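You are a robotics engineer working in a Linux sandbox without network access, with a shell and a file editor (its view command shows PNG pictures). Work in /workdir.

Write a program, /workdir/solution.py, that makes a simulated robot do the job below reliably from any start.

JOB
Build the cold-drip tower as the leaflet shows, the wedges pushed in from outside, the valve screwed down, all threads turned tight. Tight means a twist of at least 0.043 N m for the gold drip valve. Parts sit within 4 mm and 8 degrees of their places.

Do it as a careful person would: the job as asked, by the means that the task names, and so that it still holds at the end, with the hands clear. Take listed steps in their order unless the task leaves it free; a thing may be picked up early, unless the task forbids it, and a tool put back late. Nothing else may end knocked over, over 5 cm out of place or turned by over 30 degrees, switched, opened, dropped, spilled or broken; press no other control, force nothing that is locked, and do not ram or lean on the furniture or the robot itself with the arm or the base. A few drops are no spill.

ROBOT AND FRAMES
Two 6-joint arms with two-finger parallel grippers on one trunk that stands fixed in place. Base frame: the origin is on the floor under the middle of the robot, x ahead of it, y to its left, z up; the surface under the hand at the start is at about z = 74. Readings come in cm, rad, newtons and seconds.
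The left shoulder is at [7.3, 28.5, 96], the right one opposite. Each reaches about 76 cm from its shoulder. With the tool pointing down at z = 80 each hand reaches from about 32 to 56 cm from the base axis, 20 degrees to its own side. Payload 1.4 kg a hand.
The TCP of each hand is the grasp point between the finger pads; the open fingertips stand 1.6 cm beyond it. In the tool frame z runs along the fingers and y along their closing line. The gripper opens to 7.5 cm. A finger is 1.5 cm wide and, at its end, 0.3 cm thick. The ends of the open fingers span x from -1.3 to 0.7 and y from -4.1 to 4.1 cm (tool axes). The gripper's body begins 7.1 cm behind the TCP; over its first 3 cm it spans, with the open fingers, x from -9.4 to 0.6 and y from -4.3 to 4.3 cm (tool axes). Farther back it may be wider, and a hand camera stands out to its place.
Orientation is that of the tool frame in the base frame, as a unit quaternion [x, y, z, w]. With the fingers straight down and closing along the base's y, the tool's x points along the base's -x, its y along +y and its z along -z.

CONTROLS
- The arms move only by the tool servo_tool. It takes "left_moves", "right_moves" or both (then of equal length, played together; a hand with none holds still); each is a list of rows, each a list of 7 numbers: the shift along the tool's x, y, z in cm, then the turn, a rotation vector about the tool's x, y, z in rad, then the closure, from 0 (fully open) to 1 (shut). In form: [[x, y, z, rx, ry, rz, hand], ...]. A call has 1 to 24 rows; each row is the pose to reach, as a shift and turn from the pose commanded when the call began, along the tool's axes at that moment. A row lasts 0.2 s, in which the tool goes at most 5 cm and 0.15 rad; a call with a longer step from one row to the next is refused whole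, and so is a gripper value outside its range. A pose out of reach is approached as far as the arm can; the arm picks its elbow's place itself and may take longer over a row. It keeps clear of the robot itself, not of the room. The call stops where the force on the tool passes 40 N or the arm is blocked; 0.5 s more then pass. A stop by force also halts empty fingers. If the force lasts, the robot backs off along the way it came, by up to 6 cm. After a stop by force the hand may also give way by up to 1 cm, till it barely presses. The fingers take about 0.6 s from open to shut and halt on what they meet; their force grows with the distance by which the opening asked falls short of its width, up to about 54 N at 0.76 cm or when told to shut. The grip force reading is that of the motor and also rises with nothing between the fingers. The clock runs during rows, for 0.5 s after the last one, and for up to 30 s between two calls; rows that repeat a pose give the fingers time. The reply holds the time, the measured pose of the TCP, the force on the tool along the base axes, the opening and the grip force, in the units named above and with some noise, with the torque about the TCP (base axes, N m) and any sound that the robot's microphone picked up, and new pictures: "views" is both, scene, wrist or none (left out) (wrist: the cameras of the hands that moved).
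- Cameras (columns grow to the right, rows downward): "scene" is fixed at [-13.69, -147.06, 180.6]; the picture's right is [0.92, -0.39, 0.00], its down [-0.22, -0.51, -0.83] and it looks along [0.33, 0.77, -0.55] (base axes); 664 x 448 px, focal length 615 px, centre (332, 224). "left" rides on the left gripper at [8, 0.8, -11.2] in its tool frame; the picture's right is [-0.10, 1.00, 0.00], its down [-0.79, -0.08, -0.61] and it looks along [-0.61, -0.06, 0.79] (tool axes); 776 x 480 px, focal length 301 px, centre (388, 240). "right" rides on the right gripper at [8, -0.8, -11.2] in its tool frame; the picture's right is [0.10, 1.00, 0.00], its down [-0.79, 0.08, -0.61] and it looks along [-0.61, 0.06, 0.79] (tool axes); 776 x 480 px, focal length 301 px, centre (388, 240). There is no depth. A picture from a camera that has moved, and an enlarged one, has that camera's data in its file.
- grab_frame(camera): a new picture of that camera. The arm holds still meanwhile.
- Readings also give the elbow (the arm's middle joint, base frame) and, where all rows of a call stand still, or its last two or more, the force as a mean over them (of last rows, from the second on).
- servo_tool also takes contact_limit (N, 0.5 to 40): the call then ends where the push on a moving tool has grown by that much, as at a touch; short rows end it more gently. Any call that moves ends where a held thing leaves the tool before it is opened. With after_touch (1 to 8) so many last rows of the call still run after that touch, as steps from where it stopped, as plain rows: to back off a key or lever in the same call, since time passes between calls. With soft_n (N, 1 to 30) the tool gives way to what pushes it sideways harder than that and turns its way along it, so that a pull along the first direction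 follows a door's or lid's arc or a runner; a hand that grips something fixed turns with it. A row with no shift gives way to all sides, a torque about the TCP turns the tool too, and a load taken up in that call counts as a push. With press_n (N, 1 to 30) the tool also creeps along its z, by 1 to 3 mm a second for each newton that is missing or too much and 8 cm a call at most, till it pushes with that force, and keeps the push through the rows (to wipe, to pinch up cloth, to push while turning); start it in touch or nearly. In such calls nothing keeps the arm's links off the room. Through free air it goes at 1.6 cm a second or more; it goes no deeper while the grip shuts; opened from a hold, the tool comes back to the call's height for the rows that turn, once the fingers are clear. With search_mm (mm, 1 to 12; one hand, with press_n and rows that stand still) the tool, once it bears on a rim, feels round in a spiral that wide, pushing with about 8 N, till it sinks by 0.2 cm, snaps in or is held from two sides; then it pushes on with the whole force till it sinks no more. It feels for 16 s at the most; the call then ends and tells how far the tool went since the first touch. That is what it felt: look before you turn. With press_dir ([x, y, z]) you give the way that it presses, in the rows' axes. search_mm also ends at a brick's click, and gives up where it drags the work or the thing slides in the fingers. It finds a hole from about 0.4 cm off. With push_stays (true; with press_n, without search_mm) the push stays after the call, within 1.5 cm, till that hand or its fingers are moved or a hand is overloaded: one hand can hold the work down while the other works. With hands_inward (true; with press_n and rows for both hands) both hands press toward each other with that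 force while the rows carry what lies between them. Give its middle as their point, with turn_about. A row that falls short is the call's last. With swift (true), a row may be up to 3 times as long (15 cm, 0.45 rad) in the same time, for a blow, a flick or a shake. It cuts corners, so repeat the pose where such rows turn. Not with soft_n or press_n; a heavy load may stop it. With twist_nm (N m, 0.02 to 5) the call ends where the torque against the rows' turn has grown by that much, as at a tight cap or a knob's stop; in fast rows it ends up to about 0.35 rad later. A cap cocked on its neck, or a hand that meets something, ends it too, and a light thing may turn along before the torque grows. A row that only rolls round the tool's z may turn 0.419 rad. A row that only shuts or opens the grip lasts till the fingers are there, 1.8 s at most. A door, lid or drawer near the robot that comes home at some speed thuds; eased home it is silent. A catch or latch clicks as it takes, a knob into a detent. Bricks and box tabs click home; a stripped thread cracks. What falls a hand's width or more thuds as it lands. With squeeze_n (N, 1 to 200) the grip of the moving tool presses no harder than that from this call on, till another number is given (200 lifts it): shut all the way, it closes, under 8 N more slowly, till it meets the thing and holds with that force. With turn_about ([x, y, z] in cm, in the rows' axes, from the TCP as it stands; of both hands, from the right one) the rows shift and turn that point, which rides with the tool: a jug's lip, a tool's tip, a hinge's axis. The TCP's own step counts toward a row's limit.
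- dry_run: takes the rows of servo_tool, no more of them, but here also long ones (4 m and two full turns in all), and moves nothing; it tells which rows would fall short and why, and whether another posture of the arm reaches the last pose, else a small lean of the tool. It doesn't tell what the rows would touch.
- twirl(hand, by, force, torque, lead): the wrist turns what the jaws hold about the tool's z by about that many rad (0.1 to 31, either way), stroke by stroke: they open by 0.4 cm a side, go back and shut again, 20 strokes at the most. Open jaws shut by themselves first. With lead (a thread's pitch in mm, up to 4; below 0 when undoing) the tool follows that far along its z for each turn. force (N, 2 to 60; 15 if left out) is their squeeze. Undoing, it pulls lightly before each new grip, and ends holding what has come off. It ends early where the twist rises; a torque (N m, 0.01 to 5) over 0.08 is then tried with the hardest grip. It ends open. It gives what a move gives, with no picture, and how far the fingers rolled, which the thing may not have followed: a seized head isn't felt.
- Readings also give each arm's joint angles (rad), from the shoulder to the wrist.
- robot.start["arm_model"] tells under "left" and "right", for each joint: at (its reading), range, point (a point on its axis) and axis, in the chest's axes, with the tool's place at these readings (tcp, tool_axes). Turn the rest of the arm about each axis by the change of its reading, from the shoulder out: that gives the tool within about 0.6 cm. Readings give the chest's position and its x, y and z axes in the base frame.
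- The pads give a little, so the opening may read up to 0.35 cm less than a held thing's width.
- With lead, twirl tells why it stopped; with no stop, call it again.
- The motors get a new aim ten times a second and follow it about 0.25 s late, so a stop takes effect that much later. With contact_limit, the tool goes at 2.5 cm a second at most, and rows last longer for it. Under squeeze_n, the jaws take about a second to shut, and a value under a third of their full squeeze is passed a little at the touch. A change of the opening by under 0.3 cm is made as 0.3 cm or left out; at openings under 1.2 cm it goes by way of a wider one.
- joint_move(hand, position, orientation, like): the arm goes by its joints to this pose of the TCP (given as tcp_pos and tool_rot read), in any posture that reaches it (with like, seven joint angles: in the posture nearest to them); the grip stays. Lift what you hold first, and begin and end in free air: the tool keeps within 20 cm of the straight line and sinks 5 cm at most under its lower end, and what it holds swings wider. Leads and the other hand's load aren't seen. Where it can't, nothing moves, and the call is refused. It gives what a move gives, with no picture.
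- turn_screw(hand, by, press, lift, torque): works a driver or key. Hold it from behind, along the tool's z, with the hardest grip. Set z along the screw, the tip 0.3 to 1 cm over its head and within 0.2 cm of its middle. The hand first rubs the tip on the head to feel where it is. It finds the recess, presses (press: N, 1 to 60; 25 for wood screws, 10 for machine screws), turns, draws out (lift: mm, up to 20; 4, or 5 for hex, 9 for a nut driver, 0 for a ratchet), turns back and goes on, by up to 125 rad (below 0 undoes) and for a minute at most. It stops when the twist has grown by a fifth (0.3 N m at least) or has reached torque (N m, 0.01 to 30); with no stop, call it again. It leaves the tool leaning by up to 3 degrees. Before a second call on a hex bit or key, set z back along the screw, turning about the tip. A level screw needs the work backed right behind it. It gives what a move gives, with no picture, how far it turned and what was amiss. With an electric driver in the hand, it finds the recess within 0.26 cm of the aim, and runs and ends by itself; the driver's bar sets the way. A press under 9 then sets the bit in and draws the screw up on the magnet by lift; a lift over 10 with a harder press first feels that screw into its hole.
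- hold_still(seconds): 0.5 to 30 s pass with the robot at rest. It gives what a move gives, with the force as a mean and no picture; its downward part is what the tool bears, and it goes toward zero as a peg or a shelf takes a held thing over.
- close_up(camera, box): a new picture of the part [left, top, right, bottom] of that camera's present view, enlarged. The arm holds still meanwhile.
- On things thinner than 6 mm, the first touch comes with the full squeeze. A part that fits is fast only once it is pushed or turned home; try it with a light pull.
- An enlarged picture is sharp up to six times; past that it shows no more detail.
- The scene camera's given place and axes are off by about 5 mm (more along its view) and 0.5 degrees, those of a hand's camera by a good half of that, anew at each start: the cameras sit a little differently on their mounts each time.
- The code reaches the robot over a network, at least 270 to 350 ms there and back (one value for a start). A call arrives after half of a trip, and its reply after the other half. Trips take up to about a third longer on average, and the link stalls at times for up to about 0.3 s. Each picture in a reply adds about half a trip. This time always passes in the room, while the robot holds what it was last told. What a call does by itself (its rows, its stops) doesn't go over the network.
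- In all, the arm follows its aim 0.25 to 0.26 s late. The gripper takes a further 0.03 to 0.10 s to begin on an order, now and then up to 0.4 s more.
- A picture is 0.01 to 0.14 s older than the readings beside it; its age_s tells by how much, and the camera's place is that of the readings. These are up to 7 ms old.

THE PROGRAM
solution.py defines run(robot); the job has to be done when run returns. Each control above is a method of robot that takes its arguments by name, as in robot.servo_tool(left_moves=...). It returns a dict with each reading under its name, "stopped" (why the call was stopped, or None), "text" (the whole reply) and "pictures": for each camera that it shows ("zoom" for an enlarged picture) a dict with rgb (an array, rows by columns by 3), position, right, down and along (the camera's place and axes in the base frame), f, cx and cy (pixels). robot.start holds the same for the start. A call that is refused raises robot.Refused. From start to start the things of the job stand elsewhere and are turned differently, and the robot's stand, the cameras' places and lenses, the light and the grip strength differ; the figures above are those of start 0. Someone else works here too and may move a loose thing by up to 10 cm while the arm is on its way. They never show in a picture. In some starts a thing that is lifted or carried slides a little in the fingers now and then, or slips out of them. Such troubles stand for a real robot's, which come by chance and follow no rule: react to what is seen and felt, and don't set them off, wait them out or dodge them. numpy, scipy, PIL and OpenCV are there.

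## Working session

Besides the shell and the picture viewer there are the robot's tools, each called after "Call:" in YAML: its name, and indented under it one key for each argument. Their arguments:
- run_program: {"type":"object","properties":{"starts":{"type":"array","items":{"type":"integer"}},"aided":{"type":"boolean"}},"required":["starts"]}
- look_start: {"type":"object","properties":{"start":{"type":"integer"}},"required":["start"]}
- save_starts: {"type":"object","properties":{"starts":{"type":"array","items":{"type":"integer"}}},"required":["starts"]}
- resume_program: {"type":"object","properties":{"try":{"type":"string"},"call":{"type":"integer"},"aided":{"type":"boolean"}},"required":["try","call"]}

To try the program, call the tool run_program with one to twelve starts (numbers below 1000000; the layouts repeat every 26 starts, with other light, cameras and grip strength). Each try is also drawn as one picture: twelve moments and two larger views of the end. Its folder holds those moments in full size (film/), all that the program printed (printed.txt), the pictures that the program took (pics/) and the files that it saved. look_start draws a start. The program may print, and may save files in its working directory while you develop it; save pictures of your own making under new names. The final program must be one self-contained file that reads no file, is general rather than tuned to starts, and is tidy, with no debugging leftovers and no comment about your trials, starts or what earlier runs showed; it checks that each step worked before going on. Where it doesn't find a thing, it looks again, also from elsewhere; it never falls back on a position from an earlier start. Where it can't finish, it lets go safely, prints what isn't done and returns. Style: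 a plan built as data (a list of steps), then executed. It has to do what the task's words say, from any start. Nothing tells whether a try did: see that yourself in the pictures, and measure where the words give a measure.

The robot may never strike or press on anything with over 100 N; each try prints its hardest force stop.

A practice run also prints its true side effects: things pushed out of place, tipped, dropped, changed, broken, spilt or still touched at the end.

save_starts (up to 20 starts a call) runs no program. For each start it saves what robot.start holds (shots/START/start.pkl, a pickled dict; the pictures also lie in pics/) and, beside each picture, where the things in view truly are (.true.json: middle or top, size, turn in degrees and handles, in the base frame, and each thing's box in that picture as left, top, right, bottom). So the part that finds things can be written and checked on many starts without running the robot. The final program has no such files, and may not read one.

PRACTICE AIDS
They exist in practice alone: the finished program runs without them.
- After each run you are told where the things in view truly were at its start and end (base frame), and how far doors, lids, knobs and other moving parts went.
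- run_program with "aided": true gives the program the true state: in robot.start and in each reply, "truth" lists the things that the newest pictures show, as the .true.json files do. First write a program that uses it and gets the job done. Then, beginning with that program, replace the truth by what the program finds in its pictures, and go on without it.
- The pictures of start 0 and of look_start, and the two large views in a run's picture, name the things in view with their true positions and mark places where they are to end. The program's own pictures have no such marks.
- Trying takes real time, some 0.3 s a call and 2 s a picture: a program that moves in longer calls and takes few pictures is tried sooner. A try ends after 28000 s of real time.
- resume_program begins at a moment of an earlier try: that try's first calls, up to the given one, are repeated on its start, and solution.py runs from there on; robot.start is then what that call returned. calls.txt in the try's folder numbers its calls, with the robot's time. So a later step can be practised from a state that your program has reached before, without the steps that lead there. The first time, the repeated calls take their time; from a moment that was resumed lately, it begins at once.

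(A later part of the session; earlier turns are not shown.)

View /workdir/tmp/v.png

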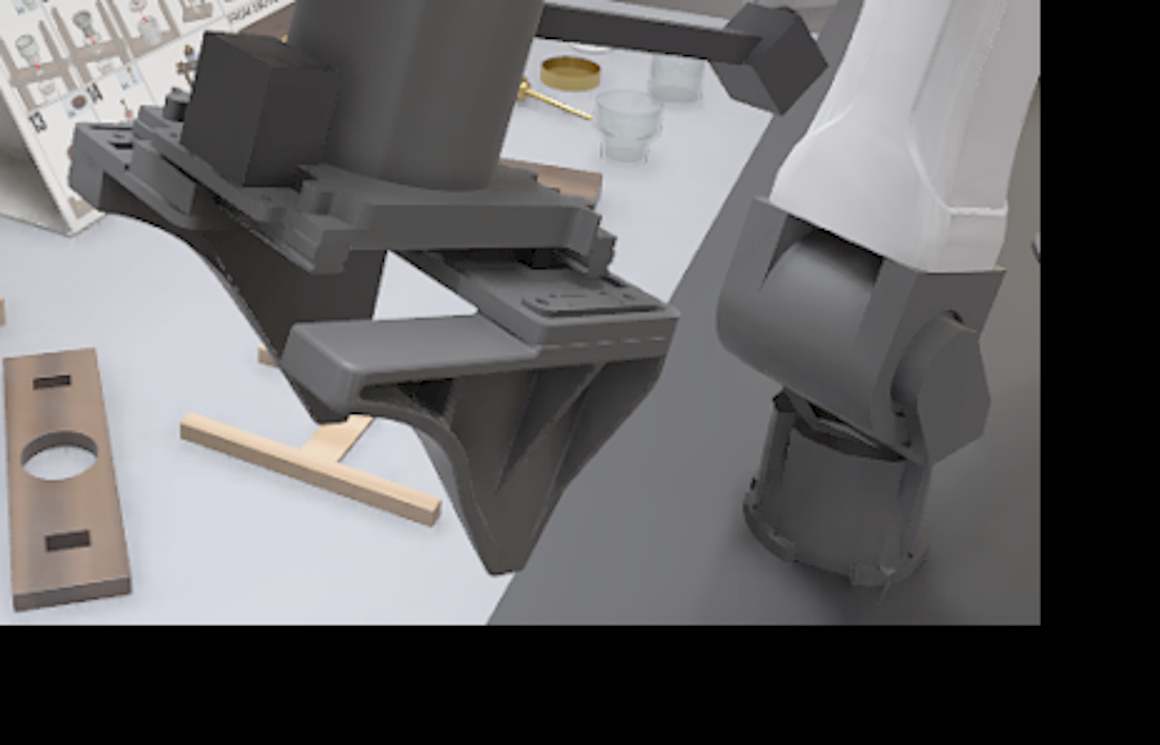

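```bash
cd /workdir && wc -l src/*.py && ls runs | tail -30
```

```text
   112 src/10_geometry.py
    54 src/15_kinematics.py
   211 src/20_shapes.py
   213 src/30_vision.py
   129 src/35_finding.py
   107 src/40_belief.py
   288 src/45_arm.py
   140 src/50_planning.py
   168 src/52_grasps.py
   263 src/55_world.py
   107 src/60_hands.py
   359 src/65_handling.py
    88 src/70_site.py
    81 src/72_dragging.py
   134 src/75_jobs.py
    77 src/80_fasteners.py
    64 src/90_plan.py
  2595 total
016_start2
016_start3
016_start6
016_start8
016_start9
028_start0
031_start2
031_start3
031_start4
031_start5
031_start6
031_start7
032_start10
032_start11
032_start13
032_start15
032_start3
032_start7
032_start8
032_start9
033_start10
033_start11
033_start12
033_start14
033_start16
033_start17
033_start19
033_start3
033_start8
033_start9
```

```bash
cd /workdir && cat src/35_finding.py
```

```text
# ---------------------------------------------------------------- finding things on the table

Kind = namedtuple('Kind', 'count stuff turns')
Kind.__doc__ = "How many there are, what they look made of, and how often they look the same in a full turn."
KINDS = {
    'leaflet': Kind(1, 'paper', 1), 'base': Kind(1, 'wood', 2), 'long shelf': Kind(1, 'wood', 2),
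    'short shelf': Kind(1, 'wood', 2), 'rack': Kind(1, 'warm', 2), 'upright': Kind(2, 'wood', 2),
    'stand': Kind(1, 'warm', 4), 'blue glass': Kind(1, 'blue', 0), 'dish': Kind(1, 'gold', 0), 'lid': Kind(1, 'wood', 0),
    'rest': Kind(1, 'warm', 2), 'valve': Kind(1, 'warm', 1), 'wedge': Kind(2, 'warm', 1), 'collar': Kind(1, 'white', 0),
    'spreader': Kind(1, 'white', 0), 'basket': Kind(1, 'steel', 0), 'brewing glass': Kind(1, 'glass', 0),
    'carafe': Kind(1, 'glass', 0),
}
LOOK_ALIKE = (('long shelf', 'short shelf'), ('lid', 'dish', 'basket', 'collar', 'spreader', 'brewing glass', 'carafe'))
TABLE_LOW, TABLE_HIGH = np.array([15, -80]), np.array([88, 66])
RACK_PITCH, KNOB = 9.0, 8.2
WHITE_MIDDLES = {'collar': 1.1, 'spreader': 2.0}
LEAST_SUPPORT = {'base': 0.65, 'long shelf': 0.68, 'short shelf': 0.68, 'rack': 0.6, 'blue glass': 0.42, 'brewing glass': 0.42, 'carafe': 0.42,
                 'basket': 0.5, 'wedge': 0.5, 'valve': 0.5, 'spreader': 0.5}


def resting(kind, x, y, yaw):
    """The pose of a thing that lies in its usual way with its middle over a spot."""
    lean, height = {'valve': (84 * DEG, 0.48), 'leaflet': (0.55, 0), 'upright': (0, 0.4),
                    'short shelf': (0, 0.7), 'long shelf': (0, 0.7)}.get(kind, (0, 0))
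    rotation = turn(Z * yaw) @ turn(Y * lean)
    return pose((*((x, y) - (rotation @ SHAPES[kind].middle)[:2]), TABLE + height), rotation)


def resting_doubt(kind, where, shift=1.0, yaw=0.2):
    """How far a thing that rests on the table may be from its usual pose."""
    rise, lean = {'valve': (0.04, 0.07), 'leaflet': (1.5, 0.05), 'upright': (0.03, 0.006), 'short shelf': (0.6, 0.1),
                  'long shelf': (0.6, 0.1)}.get(kind, (0.01, 0.002))
    pivot = where[:3, :3] @ (KNOB * Z if kind == 'valve' else SHAPES[kind].middle * (1, 1, 0))
    return doubt(shift, lean, rise, yaw if KINDS[kind].turns else 1e-3, pivot)


def readings(kind, where):
    """A pose, and for a wedge the three others that its head alone would allow."""
    return [about(carry(where, -X), Z * quarter * np.pi / 2) @ where for quarter in range(4 if kind == 'wedge' else 1)]


def ramp(values, low, high):
    return np.clip((values - low) / (high - low), 0, 1)


def stuffs(view):
    """For each kind of stuff, how much each pixel of the halved picture looks like it, judged against the table."""
    if 'stuffs' not in view.levels:
        red, green, blue = cv2.split(2 * np.log(view.level(2)))
        light, warmth = (red + green + blue) / 3, red - blue
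        bare = (np.abs(warmth) < 0.22) & (view.mask[::2, ::2] == 0)
        bare &= light > np.percentile(np.append(light[bare], 0), 70) - 0.5
        for width in (0.1, 0.06, 0.04):
            sums = cv2.resize(np.dstack([light, warmth, 0 * light + 1]) * (bare[..., None] + np.float32(1e-4)), None, fx=0.125,
                              fy=0.125, interpolation=cv2.INTER_AREA)
            sums = cv2.resize(cv2.GaussianBlur(sums, (0, 0), width * sums.shape[1]), light.shape[::-1])
            lighter, warmer = light - sums[..., 0] / sums[..., 2], warmth - sums[..., 1] / sums[..., 2]
            bare &= (np.abs(lighter) < 2.5 * width) & (np.abs(warmer) < 0.04 + width / 2)
        warm, cold = ramp(warmer, 0.05, 0.2), ramp(-warmer, 0.06, 0.2)
        plain = 1 - np.maximum(ramp(warmer, 0.12, 0.25), cold)
        view.levels['stuffs'] = {
            'table': plain * (1 - warm) * ramp(lighter, -0.45, -0.25) * ramp(lighter, 0.25, 0.12), 'warm': warm, 'blue': cold,
            'wood': np.maximum(warm, ramp(-lighter, 0.15, 0.4) * ramp(warmer, -0.03, 0.05)) * ramp(lighter, 0.05, -0.1),
            'gold': np.maximum(ramp(warmer, 0.3, 0.7), ramp(lighter, 0.1, 0.25)), 'white': plain * ramp(lighter, 0.03, 0.12),
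            'steel': plain * ramp(np.abs(lighter), 0.08, 0.25), 'paper': 0 * cold + 1,
            'glass': plain * ramp(-lighter, 0.02, 0.08) * ramp(lighter, -0.7, -0.4)}
    return view.levels['stuffs']


def patches(view, shape, where, most=70):
    """Points, level with a thing's middle, that show inside its outline and in a ring around it."""
    middle = carry(where, shape.middle)
    lens = {'rgb': np.zeros((64, 64, 3)), 'cx': 32.5, 'cy': 32.5}
    ray = middle - view.camera[:3, 3]
    lens['f'] = 30 * np.linalg.norm(ray) / (shape.radius + 1.3)
    sketch = View(lens, pose(view.camera[:3, 3], turn(swing(Z, unit(ray)))))
    for piece in shape.pieces:
        sketch.cover(carry(where, piece), sketch.mask)
    away = cv2.distanceTransform(1 - sketch.mask, cv2.DIST_L2, 3) * (shape.radius + 1.3) / 30
    found = [np.argwhere(part)[:, ::-1] for part in (away == 0, (away > 0.25) & (away < 1.3))]
    return [sketch.on_level(pixels[np.linspace(0, len(pixels) - 1, most).astype(int)], middle[2]) for pixels in found]


def sampled(view, stuff, points, taken, unknown):
    """How much the picture looks like a stuff at these points."""
    pixels = view.project(points)[0]
    columns, rows = np.moveaxis(np.clip(pixels, 0, view.size - 1).astype(int), -1, 0)
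    known = (np.abs(pixels - view.size / 2) < view.size / 2).all(-1) & (taken[rows, columns] == 0)
    return np.where(known, stuffs(view)[stuff][rows // 2, columns // 2], unknown)


def likeness(view, kind, where, shifts, taken):
    """For each shift of a thing's pose, how much its inside looks like its stuff, and its surroundings like the table."""
    inside, around = (points + shifts[:, None] for points in patches(view, SHAPES[kind], where))
    return sampled(view, KINDS[kind].stuff, inside, taken, 0.35).mean(1), sampled(view, 'table', around, taken, 0.5).mean(1)


def sightings(view, kind, taken, most=4):
    """The likeliest poses of a thing in a view, by its outline and colour; taken marks what is explained already."""
    shape, (_, stuff, turns) = SHAPES[kind], KINDS[kind]
    lying = resting(kind, 0, 0, 0)
    width, length = np.sort(np.abs(lying[:2, :3]) @ (shape.high - shape.low))
    step = {'rest': 0.6, 'valve': 0.4}.get(kind, np.clip(width / 7, 0.35, 1.0) if turns else 0.4)
    yaws = np.linspace(0, 2 * np.pi / turns, int(1.3 * length / step / turns), endpoint=False) if turns else [0.0]
    yaws = np.arange(-3, 4) * 0.05 if kind == 'leaflet' else yaws
    xs, ys = np.mgrid[TABLE_LOW[0]:TABLE_HIGH[0]:step, TABLE_LOW[1]:TABLE_HIGH[1]:step]
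    spots = np.dstack([xs, ys, np.full(xs.shape, carry(lying, shape.middle)[2])])
    depth, window = view.project(spots)[1], (int(width / step) | 1,) * 2
    filled = cv2.blur(sampled(view, stuff, spots, taken, 0), window)
    around = cv2.blur(sampled(view, 'table', spots, taken, 0.4), np.multiply(window, 3))
    spots = spots[(filled > (0.12 if kind == 'rest' else 0.3)) & (around > (0.45 if width < 3 else 0.2))
                  & (depth > 8) & (depth < view.focal * width / 5)]
    cells, found = np.floor(unit(spots - view.camera[:3, 3])[:, :2] * 3.5), [np.zeros((0, 4))]
    for cell in np.unique(cells, axis=0):
        there = spots[(cells == cell).all(1)]
        starts, shifts = [resting(kind, *there.mean(0)[:2], yaw) for yaw in yaws], there - there.mean(0)
        scores = np.array([np.prod(likeness(view, kind, start, shifts, taken), 0) for start in starts])
        if len(yaws) < 8 and turns < 2:
            scale = 2 ** int(np.clip(np.log2(0.9 * step * view.focal / view.project(there.mean(0))[1]), 0, 3))
            scores = np.sqrt(scores) * [1.4 * match(view, shape, start, shifts, scale) for start in starts]
        found.append(np.column_stack([scores.max(0), there[:, :2], np.take(yaws, scores.argmax(0))]))
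    found, result = np.vstack(found), []
    while len(found) and len(result) < most and found[:, 0].max() > 0.25:
        best = found[found[:, 0].argmax()]
        result.append(resting(kind, *best[1:]))
        found = found[np.linalg.norm(found[:, 1:3] - best[1:3], axis=1) > max(width, length / 3) * 0.8]
    return result
```

```bash
cd /workdir && cat src/55_world.py
```

```text
# ---------------------------------------------------------------- watching the table

def camera_pose(picture):
    axes = np.array([picture['right'], picture['down'], picture['along']]).T
    return pose(picture['position'], Rotation.from_matrix(axes).as_matrix())


class Camera(Node):
    def __init__(self, name, picture, belief, parent, local, covariance):
        super().__init__(belief, parent, local, covariance)
        self.name = name
        self.lens = {'rgb': np.zeros_like(picture['rgb']), **{key: picture[key] for key in ('f', 'cx', 'cy')}}


class Thing(Node):
    def __init__(self, belief, kind, where, covariance):
        super().__init__(belief, None, where, covariance)
        self.kind, self.shape, self.first_ray, self.certain = kind, SHAPES[kind], None, False

    def shows_anew(self, view):
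        """Whether a view could make the thing certain, by showing it from another side than it was found from."""
        return not self.certain and unit(self.middle - view.camera[:3, 3]) @ self.first_ray < 0.97

    @property
    def middle(self):
        return carry(self.pose, self.shape.middle)

    @property
    def corners(self):
        return carry(self.pose, self.shape.corners)

    def surroundings(self, gap=1.5):
        return carry(self.pose, self.shape.corners + gap * np.sign(self.shape.corners - self.shape.middle))


class World:
    """The robot and the things around it, as far as they are known."""

    def __init__(self, robot):
        self.robot, self.belief, self.things, self.placed = robot, Belief(), [], {}
        self.random = np.random.default_rng(0)
        self.arms = self.left, self.right = [Arm(self, side, robot.start) for side in ('left', 'right')]
        self.last_seen, self.site, self.area, picture = {}, None, None, robot.start['pictures']['scene']
        self.scene = Camera('scene', picture, self.belief, None, camera_pose(picture), doubt(0.7, 0.008))

    def call(self, control, **arguments):
        reply = getattr(self.robot, control)(**arguments)
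        for arm in self.arms if 'left_joint angles' in reply else ():
            arm.read(reply)
        return reply

    def other(self, arm):
        return self.left if arm is self.right else self.right

    def all(self, kind):
        return [thing for thing in self.things if thing.kind == kind]

    def poses(self):
        return {name: thing.pose for name, thing in self.placed.items()}

    def forget(self, thing):
        self.things.remove(thing)
        self.last_seen[thing.kind] = thing.middle

    def missing(self):
        """The kinds of which not all are known for certain."""
        return [kind for kind in KINDS if sum(thing.certain for thing in self.all(kind)) < KINDS[kind].count]

    def within(self, points, beyond=0.0):
        """Whether points lie over the part of the table that things were seen on."""
        return (np.abs(points[..., :2] - self.area.mean(0)) < np.ptp(self.area, axis=0) / 2 + beyond).all((-1, -2))

    def view(self, camera, picture):
        """A view with the robot's own parts marked as standing in the way."""
        for arm in self.arms:
            if arm.camera is camera:
                arm.read_picture(picture)
        view = View(picture, camera.pose)
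        view.source = camera
        for arm in self.arms:
            if arm.camera is camera:
                pieces = [[*FINGER_BACK[:2], *FINGER_PAD[:3], (-2.6, 0, -1.125)],
                          [*FINGER_BACK[1:], (0.65, 0, -7), (-9.9, 0, -5.1), (-9.9, 2.3, -7), (-2.6, 0, -1.125)]]
                for half in [half for piece in pieces for half in np.split(both_fingers(piece, arm.opening), 2)]:
                    view.cover(carry(arm.pose, half), view.mask)
                view.cover(carry(arm.pose, list(itertools.product((-9.6, 0.9), (-5.2, 5.2), (-5.9, -14)))), view.mask)
                view.mask = cv2.dilate(view.mask, np.ones((5 + 2 * int(view.focal / 300),) * 2, np.uint8))
            else:
                centres, radii = arm.balls(arm.joints)
                view.balls = np.vstack([view.balls, np.column_stack([centres[0], np.maximum(radii, 0.3) + 0.1])])
        return view

    def picture(self, camera, points=None, most=4.0):
        """A new view, enlarged on these points."""
        whole = View(camera.lens, camera.pose)
        pixels = np.clip(whole.project(points)[0] if points is not None else [(0, 0), whole.size], 0, whole.size)
        share = np.clip(((pixels.max(0) - pixels.min(0) + 16) / whole.size).max(), 1 / most, 1)
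        if share > 0.85:
            return self.view(camera, self.call('grab_frame', camera=camera.name)['pictures'][camera.name])
        corner = np.clip((pixels.max(0) + pixels.min(0) - share * whole.size) / 2, 0, (1 - share) * whole.size)
        return self.close_up(camera, [*corner, *(corner + share * whole.size)])

    def close_up(self, camera, part):
        return self.view(camera, self.call('close_up', camera=camera.name, box=[int(value) for value in part])['pictures']['zoom'])

    def fit(self, view, shape, where, covariance, ignored=None):
        """Fits a shape whose pose, as the view's camera sees it, has this covariance."""
        view.camera = view.source.pose
        view.solids = [(thing.shape, thing.pose) for thing in self.things if thing is not ignored]
        ray = unit(carry(where, shape.middle) - view.camera[:3, 3])
        slopes = np.array([np.hstack([np.eye(3), -skew(offset)]) for offset in shape.corners @ where[:3, :3].T])
        slopes = (np.eye(3) - np.outer(ray, ray)) @ slopes
        reach = 2.2 * np.sqrt(np.trace(slopes @ covariance @ slopes.swapaxes(1, 2), axis1=1, axis2=2).mean())
        prior = np.linalg.inv(covariance + 1e-8 * np.eye(6))
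        if reach < 0.7:
            return fit_pose(view, shape, where, prior, reach / 2), prior
        span = 0 if shape.round and lean_of(where) < 0.5 else min(int(np.sqrt(covariance[5, 5]) * shape.radius * 4), 6)
        return search(view, shape, where, prior, min(reach, 8.0), np.arange(-span, span + 1) * 0.45 / shape.radius), prior

    def observe(self, view, thing, leeway=1.0):
        """Corrects the belief by a thing's edges.  Tells whether it was seen, or None if it is out of sight."""
        where = thing.pose
        slope = thing.slope(where[:3, 3]) - view.source.slope(where[:3, 3])
        expected = slope @ self.belief.covariance @ slope.T
        moved = leeway ** 2 * doubt(0.12, 0.012, pivot=thing.middle - where[:3, 3])
        fit, prior = self.fit(view, thing.shape, where, expected + moved, thing)
        if fit.length < (2 if fit.share > 0.1 else 6):
            return None
        if fit.support < (0.4 if thing.shape.clear or thing.kind == 'basket' else 0.5) + 0.06 * (leeway > 2):
            return False
        pull = (fit.information + prior) @ difference(fit.pose, where)
        tight = expected @ np.linalg.inv(np.eye(6) + fit.information @ expected)
        if pull @ (np.linalg.inv(fit.information + prior) - tight) @ pull > 20:
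            thing.loosen(moved)
            if isinstance(thing.parent, Thing):
                thing.parent.loosen(leeway ** 2 * doubt(0.12, 1e-3, rise=1e-3, yaw=0.012))
        self.belief.update(slope, fit.information, pull)
        thing.certain = thing.certain or fit.share > 0.4 and thing.shows_anew(view)
        return True

    def follow(self, view, thing, leeways=(1, 3, 7)):
        """Observes a thing that may have moved, with more and more leeway."""
        return next((seen for seen in (self.observe(view, thing, leeway) for leeway in leeways) if seen is not False), False)

    def misread(self, view, thing):
        """Whether a loose thing fits a view clearly better if it points another way."""
        first, *others = (self.fit(view, thing.shape, start, resting_doubt(thing.kind, start, 0.2, 0.05), thing)[0]
                          for start in readings(thing.kind, thing.pose))
        return any(fit.support > first.support + 0.1 and fit.support * fit.length > 1.1 * first.support * first.length for fit in others)

    def landmarks(self, view, most=8, besides=()):
        """Corrects the belief by the solid things that show best in a view; tells whether most were where they should be."""
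        def shown(thing):
            pixels, depth = view.project(carry(thing.pose, thing.shape.points[::8]))
            return view.shows(pixels).sum() / depth.mean() * (3 if thing.kind == 'base' else 1)

        plain = [thing for thing in self.things if not thing.shape.clear and thing.kind != 'leaflet' and thing not in besides]
        seen = [self.observe(view, thing) for thing in sorted(filter(shown, plain), key=shown, reverse=True)[:most]]
        return seen.count(False) <= max(seen.count(True), 1)

    def find_fingers(self, arm):
        """Calibrates a hand camera's mount by the outline of the fingers."""
        lines = [pair for line in (FINGER_BACK[:3], FINGER_PAD) for pair in zip(line, line[1:])] + [(FINGER_BACK[0], FINGER_PAD[0])]
        shape = Shape([box(-1, 1, 1, -1, 1)], lines=both_fingers(lines, arm.opening), clear=True)
        view = self.picture(arm.camera, carry(arm.pose, list(itertools.product((0.65,), (-6, 6), (2.5, -4)))))
        view.mask[:], view.balls, where = 0, view.balls[:0], arm.pose
        prior = np.linalg.inv(arm.tool.doubt_from(arm.camera, where[:3, 3]))
        fit = search(view, shape, where, prior, 1.2)
        if fit.support > 0.6:
            slope = arm.tool.slope(where[:3, 3]) - arm.camera.slope(where[:3, 3])
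            self.belief.update(slope, fit.information, (fit.information + prior) @ difference(fit.pose, where))
        return fit.support > 0.6

    def explained(self, view):
        """A mask of what the robot and the known things cover in a view."""
        taken = view.mask.copy()
        for thing in self.things:
            for piece in thing.shape.pieces:
                view.cover(carry(thing.pose, piece), taken)
        pixels, depths = view.project(view.balls[:, :3])
        for pixel, depth, radius in zip(pixels, depths, view.balls[:, 3]):
            if depth > 2 * radius:
                cv2.circle(taken, np.clip(pixel, -2e4, 2e4).astype(int).tolist(), int(radius * view.focal / depth), 1, -1)
        return cv2.dilate(taken, np.ones((3, 3), np.uint8))

    def try_kind(self, view, kind, where, shift):
        """Fits a kind of thing near a resting pose; tells the fit and how much speaks for it, 0 if it is not there."""
        shape, slope = SHAPES[kind], view.source.slope(where[:3, 3])
        covariance = np.diag(np.diag(slope @ self.belief.covariance @ slope.T) * (0, 0, 1, 1, 1, 0))
        fit = self.fit(view, shape, where, covariance + resting_doubt(kind, where, shift, shift / shape.radius))[0]
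        inside, around = likeness(view, kind, fit.pose, np.zeros((1, 3)), self.explained(view))
        plausible = inside[0] > (0.2 if shape.clear else 0.38) and around[0] > (0.75 if kind == 'wedge' and fit.support < 0.67 else 0.45)
        plausible = (plausible or shape.radius > 7 and fit.support > 0.72) and fit.share > 0.45
        if KINDS[kind].stuff == 'white':
            middle = sampled(view, 'white', carry(fit.pose, WHITE_MIDDLES[kind] * Z), view.mask, 0)
            plausible = plausible and (middle > 0.5) == (kind == 'spreader')
        plausible = plausible and fit.support > LEAST_SUPPORT.get(kind, 0.55) and self.vacant(kind, fit.pose)
        return fit, (fit.support - 0.4) * fit.length * plausible

    def guesses(self, view, kind):
        if kind == 'upright':
            return [resting(kind, *carry(rack.pose, side * RACK_PITCH / 2 * X)[:2], yaw_of(rack.pose))
                    for rack in self.all('rack') for side in (-1, 1)]
        return sightings(view, kind, self.explained(view))

    def scan(self, view, kinds):
        """Looks for missing things in a view and confirms each by a close picture."""
        for kind in [kind for kind in kinds if kind in self.missing()]:
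            shape = SHAPES[kind]
            view.camera, view.solids = view.source.pose, []
            for guess in self.guesses(view, kind):
                if kind in self.missing() and self.vacant(kind, guess):
                    fit = self.try_kind(view, kind, guess, 0.5)[0]
                    if fit.support > LEAST_SUPPORT.get(kind, 0.55) - 0.15 and fit.share > 0.25:
                        around = carry(fit.pose, shape.corners + 1.5 * np.sign(shape.corners - shape.middle))
                        self.confirm(self.picture(view.source, around, 6.0), kind, fit.pose)

    def vacant(self, kind, where):
        """Whether no known thing fills the place."""
        inner = carry(where, SHAPES[kind].hull)
        return all((thing.shape.distance(carry(inverse(thing.pose), inner)) < -0.3).mean() < 0.15 and
                   np.linalg.norm(thing.middle - carry(where, SHAPES[kind].middle)) > (0.5 if 'rest' in (kind, thing.kind) else 2.5)
                   for thing in self.things)

    def confirm(self, view, kind, where):
        """Takes a sighting in, as the kind of thing that fits the view best."""
        pixel = view.project(carry(where, SHAPES[kind].middle))[0]
        options = []
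        for rival in next((group for group in LOOK_ALIKE if kind in group), [kind]):
            spot = view.on_level(pixel, carry(resting(rival, 0, 0, 0), SHAPES[rival].middle)[2])
            for start in readings(rival, resting(rival, *spot[:2], yaw_of(where))):
                options.append((rival, *self.try_kind(view, rival, start, 0.3 if rival == kind else 0.6)))
        kind, fit, merit = max(options, key=lambda option: option[2])
        if merit > 0 and kind in self.missing():
            usual = resting(kind, *carry(fit.pose, SHAPES[kind].middle)[:2], yaw_of(fit.pose))
            thing = Thing(self.belief, kind, usual, resting_doubt(kind, usual, 4.0))
            slope = thing.slope(usual[:3, 3]) - view.source.slope(usual[:3, 3])
            self.belief.update(slope, fit.information, fit.information @ difference(fit.pose, usual))
            thing.first_ray = unit(thing.middle - view.camera[:3, 3])
            self.things.append(thing)

    def second_looks(self, view):
        """Looks closely at the uncertain things that a view shows from a new side, and drops those that others make needless."""
        for thing in self.things:
            if thing.shows_anew(view) and view.shows(view.project(thing.corners)[0]).mean() > 0.45:
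                self.follow(self.picture(view.source, thing.surroundings(), 6.0), thing, (1, 2))
        self.things = [thing for thing in self.things if thing.certain or thing.kind in self.missing()]

    def search_with(self, camera):
        """Scans all that a camera sees: the whole picture, then, for small things, its parts."""
        whole = self.picture(camera)
        self.landmarks(whole)
        self.second_looks(whole)
        self.scan(whole, KINDS)
        for corner in itertools.product((0, 0.32, 0.64), repeat=2):
            small = [kind for kind in self.missing() if SHAPES[kind].radius < 7]
            pixels = (corner + np.mgrid[0:0.36:6j, 0:0.36:6j].reshape(2, -1).T) * (whole.size - 1)
            spots = whole.on_level(pixels, TABLE)[:, :2]
            useful = ((spots > TABLE_LOW) & (spots < TABLE_HIGH)).all(1) & whole.shows(pixels, 0)
            if small and useful.mean() > 0.2:
                self.scan(self.close_up(camera, [*pixels[0], *pixels[-1]]), small)
```

```bash
cd /workdir && cat src/90_plan.py && cat exp/h.py
```

```text
# ---------------------------------------------------------------- the plan

Step = namedtuple('Step', 'name action arguments')
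PLAN = [
    Step('look over the table', survey, ()),
    Step('draw in what is out of reach', gather, ()),
    Step('choose the site', choose_site, ()),
    Step('set the base', set_base, ()),
    *[Step(name, fit_part, (name,)) for name in list(SEATS)[:10]],
    Step('first wedge', fit_part, ('first wedge',)),
    Step('press the first wedge home', press_wedge, ('first wedge',)),
    Step('second wedge', fit_part, ('second wedge',)),
    Step('press the second wedge home', press_wedge, ('second wedge',)),
    *[Step(name, fit_part, (name,)) for name in ('blue glass', 'lid', 'valve')],
    Step('screw the valve down', screw_down, ()),
    Step('see to the first wedge', see_to_wedge, ('first wedge',)),
    Step('see to the second wedge', see_to_wedge, ('second wedge',)),
]
ATTEMPTS = 5


def recover(world):
    """Brings the hands into a state from which a step can begin anew, and notes the poses at which it went wrong."""
    for arm in world.arms:
        arm.snags.append(arm.pose)
        if arm.has_lost_hold():
            world.forget(arm.held)
            arm.held = None
        back_away(arm, least=0 if arm.held else 8)
    find_lost(world)


def carry_out(world, step):
    """Tries a step until it has worked; tells whether it has."""
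    for arm in world.arms:
        arm.snags.clear()
    for attempt in range(ATTEMPTS):
        try:
            if attempt:
                recover(world)
            step.action(world, *step.arguments)
            return True
        except (Trouble, world.robot.Refused, ValueError, IndexError) as trouble:
            print(f'{step.name}: {trouble}')
    return False


def clear_hand(world, arm):
    """Sets down what a hand holds and takes it away from the work."""
    if arm.held:
        put_down(arm)
    back_away(arm)
    park(arm)


def run(robot):
    world = World(robot)
    done = sum(1 for _ in itertools.takewhile(lambda step: carry_out(world, step), PLAN))
    for arm in sorted(world.arms, key=lambda arm: not arm.held):
        carry_out(world, Step(f'clear the {arm.side} hand', clear_hand, (arm,)))
    if done < len(PLAN):
        print('Not done:', ', '.join(step.name for step in PLAN[done:]))


# ---- development harness
import pickle,os,time,glob,io,traceback
class _P(pickle.Pickler):
    def persistent_id(s,o):
        if isinstance(o,type) and globals().get(o.__name__) is o: return ('c',o.__name__)
        if isinstance(o,Shape):
            for k,v in SHAPES.items():
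                if v is o: return ('s',k)
        if o is _S.get('robot'): return ('r','')
class _U(pickle.Unpickler):
    def persistent_load(s,p): return globals()[p[1]] if p[0]=='c' else SHAPES[p[1]] if p[0]=='s' else _S.get('robot')
_S={'robot':object(),'n':0,'t':0.0,'truth':{}}
def load_world(f):
    w=_U(open(f,'rb')).load()
    for a in w.arms:
        a.__dict__.pop('friction',None)
        if not hasattr(a,'drag'): a.drag=Arm.DRAG.copy()
        a.push=0.0;a.snags=[]
    w.random=np.random.default_rng(0)
    for t in w.things:
        if not hasattr(t,'certain'): t.certain=True
    if getattr(w,'area',None) is None and len(w.things)>8: w.area=np.percentile(np.vstack([carry(t.pose,t.shape.hull)[:,:2] for t in w.things if t.kind!='leaflet']),(0,100),axis=0)
    return w
def note(*a):
    if 'log' in _S: print('%4d %6.1f'%(_S['n'],_S['t']),*[np.round(x,2) if isinstance(x,(np.ndarray,float)) else x for x in a],file=_S['log'],flush=True)
def snapshot(world,tag):
    world.call('hold_still',seconds=0.5);_P(open('w_%04d_%s_%.1f.pkl'%(_S['n'],tag.replace(' ','-'),_S['t']),'wb')).dump(world);note('SNAP',tag,'cpu %.0f'%time.process_time())
def _wrap(owner,name):
    def deco(f):
        old=globals()[name] if owner is None else getattr(owner,name);new=lambda *a,**k:f(old,*a,**k)
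        if owner is None: globals()[name]=new
        else: setattr(owner,name,new)
    return deco
@_wrap(World,'call')
def _(old,w,control,**k):
    _S['n']+=1;r=old(w,control,**k);_S['t']=r.get('time',_S['t']);_S['reply']=r if 'left_force' in r else _S.get('reply')
    if 'obs' in _S and 'left_force' in r: pickle.dump(('call',_S['n'],control,{x:y for x,y in k.items() if 'moves' not in x},{x:y for x,y in r.items() if x not in('pictures','text','truth')},[a.aim for a in w.arms],[a.pose for a in w.arms]),_S['obs'])
    if r.get('stopped') or r.get('sound'): note('!!',control,r.get('stopped'),r.get('sound'))
    if r.get('truth') and r.get('pictures'): _S['T']=r['truth']['things'] if isinstance(r['truth'],dict) and 'things' in r['truth'] else r['truth']
    if 'obs' in _S and r.get('truth') and r.get('pictures'): pickle.dump(('truth',_S['n'],r['truth']),_S['obs'])
    return r
@_wrap(World,'view')
def _(old,w,camera,picture):
    v=old(w,camera,picture);v.n=_S['n']
    if 'obs' in _S: pickle.dump(('view',v.n,camera.name,cv2.imencode('.png',v.mask)[1],v.balls.astype(np.float32)),_S['obs'])
    return v
@_wrap(World,'fit')
def _(old,w,view,shape,where,cov,ignored=None):
    r=old(w,view,shape,where,cov,ignored);_S['fit']=r[0];_S['cov']=cov;return r
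@_wrap(World,'observe')
def _(old,w,view,thing,*a,**k):
    b=thing.pose;cam=view.source.pose;sol=[(t.kind,t.pose.astype(np.float32)) for t in w.things if t is not thing];r=old(w,view,thing,*a,**k);f=_S['fit']
    if 'obs' in _S: pickle.dump(('obs',view.n,thing.kind,r,cam,b,tuple(f),_S['cov'],sol),_S['obs']);_S['obs'].flush()
    return r
@_wrap(Trouble,'__init__')
def _(old,e,*a):
    old(e,*a);note('TROUBLE',*a)
@_wrap(None,'carry_out')
def _(old,w,step):
    note('STEP',step.name);r=old(w,step)
    w.dev_done=getattr(w,'dev_done',[])+[step.name]*bool(r);snapshot(w,step.name);return r
def run(robot,_run=run,_World=World):
    global PLAN
    _S.update(robot=robot,log=open('log.txt','w'),obs=open('obs.pkl','wb'),t=robot.start['time']);np.set_printoptions(suppress=True,linewidth=200)
    if 'ONLY' in globals(): PLAN=[s for i,s in enumerate(PLAN) if i in ONLY]
    if robot.start['time']>0:
        F=glob.glob(os.getcwd()+'/../*_start%s/w_*.pkl'%os.getcwd().split('_start')[1].split('_')[0]);F=[f for f in F if abs(float(f[:-4].split('_')[-1])-robot.start['time'])<0.3 and ('FROM' not in globals() or FROM in f)]
        f=sorted(F)[-1];w=load_world(f);_S['n']=int(os.path.basename(f)[2:6]);note('RESUME',f)
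        for a in w.arms: a.read(robot.start)
        PLAN=[s for s in PLAN if s.name not in w.dev_done]
        World.__new__=lambda cls,*a:w;World.__init__=lambda *a:None
    try: _run(robot)
    except Exception:
        note(traceback.format_exc());print("EXC")
@_wrap(None,'steer')
def _(old,arm,frame,goal,look,tol,tries,free=True):
    def look2():
        look();e=difference(goal(),frame.pose);r=_S.get('reply') or {}
        note('  steer',arm.side[0],getattr(frame,'kind','tool'),'z%.2f'%(frame.pose[2,3]-74),np.round(e[:3]*10,1),np.round(e[3:]*1000).astype(int),'x%.1f'%np.abs(tol@e).max(),'F',r.get(arm.side+'_force'),'w',arm.opening,_S.pop('seen',''))
    return old(arm,frame,goal,look2,tol,tries,free)
@_wrap(World,'observe')
def _(old,w,view,thing,*a,**k):
    r=old(w,view,thing,*a,**k);_S['seen']=(_S.get('seen','')+' %s:%s%s'%(view.source.name[0],thing.kind[:3],'-' if r is None else '%d%s'%(_S['fit'].support*100,'' if r else '!')))[-70:];return r
@_wrap(None,'pick')
def _(old,thing,move):
    note('PICK',thing.kind,move.arm.side,'cost',move.cost,'tilt %.0f'%(np.arccos(-move.grasp.tool[2,2])/DEG),thing.middle);old(thing,move);note('  held',difference(thing.local,inverse(move.grasp.tool))*[10,10,10,1e3,1e3,1e3],'w',move.arm.opening)
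@_wrap(Seating,'approach')
def _(old,s):
    note('PLACE',s.seat.name);old(s);note('  cams',[c.pose[:3,3].round().tolist() for c in s.cameras])
@_wrap(Seating,'check')
def _(old,s,short):
    try: old(s,short)
    finally: note('  check',np.round(difference(s.goal(0),s.thing.pose)*[10,10,10,1e3,1e3,1e3],1),_S.pop('seen','')[-30:])
@_wrap(Seating,'drop_through')
def _(old,s,gate,*a):
    r=old(s,gate,*a);note('  DROP',s.seat.kind,r,'gate',gate,'out',s.out(),np.round(difference(s.goal(s.out()),s.thing.pose)[:2]*10,1),_S.pop('seen','')[-40:]);return r
@_wrap(Arm,'circle')
def _(old,a,c,angle,*b,**k):
    p=a.pose;angle=old(a,c,angle,*b,**k);r=_S['reply'];w=a.world;e=difference(a.pose,about(c,Z*angle)@p)
    T={t['name'].split()[-1]:(t['yaw'],t['centre'][2]) for t in _S.get('T',[]) if t['name'] in('gold drip valve','tall blue water glass','round walnut lid')}
    note('  circle %.0f'%(angle/DEG),(e[:3]*10).round(1),(e[3:]*1000).round(),'F',r[a.side+'_force'],r[a.side+'_torque'],'w',a.opening,'out %.3f'%((inverse(w.placed['lid'].pose)@w.placed['valve'].pose)[2,3]+5.18),T if angle<0 else '');return angle
@_wrap(None,'drag')
def _(old,thing,arm,tool,shift):
    note('DRAG',thing.kind,arm.side,thing.middle,'tool z',tool[:3,2],'shift',shift);old(thing,arm,tool,shift);note('  dragged to',thing.middle,yaw_of(thing.pose)/DEG)
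@_wrap(World,'search_with')
def _(old,w,camera):
    old(w,camera);note('  searched',camera.name,camera.pose[:3,3].round(),'missing',w.missing(),'unsure',[(t.kind,t.middle[:2].round().tolist()) for t in w.things if not t.certain] if len(w.missing())<7 else '')
```

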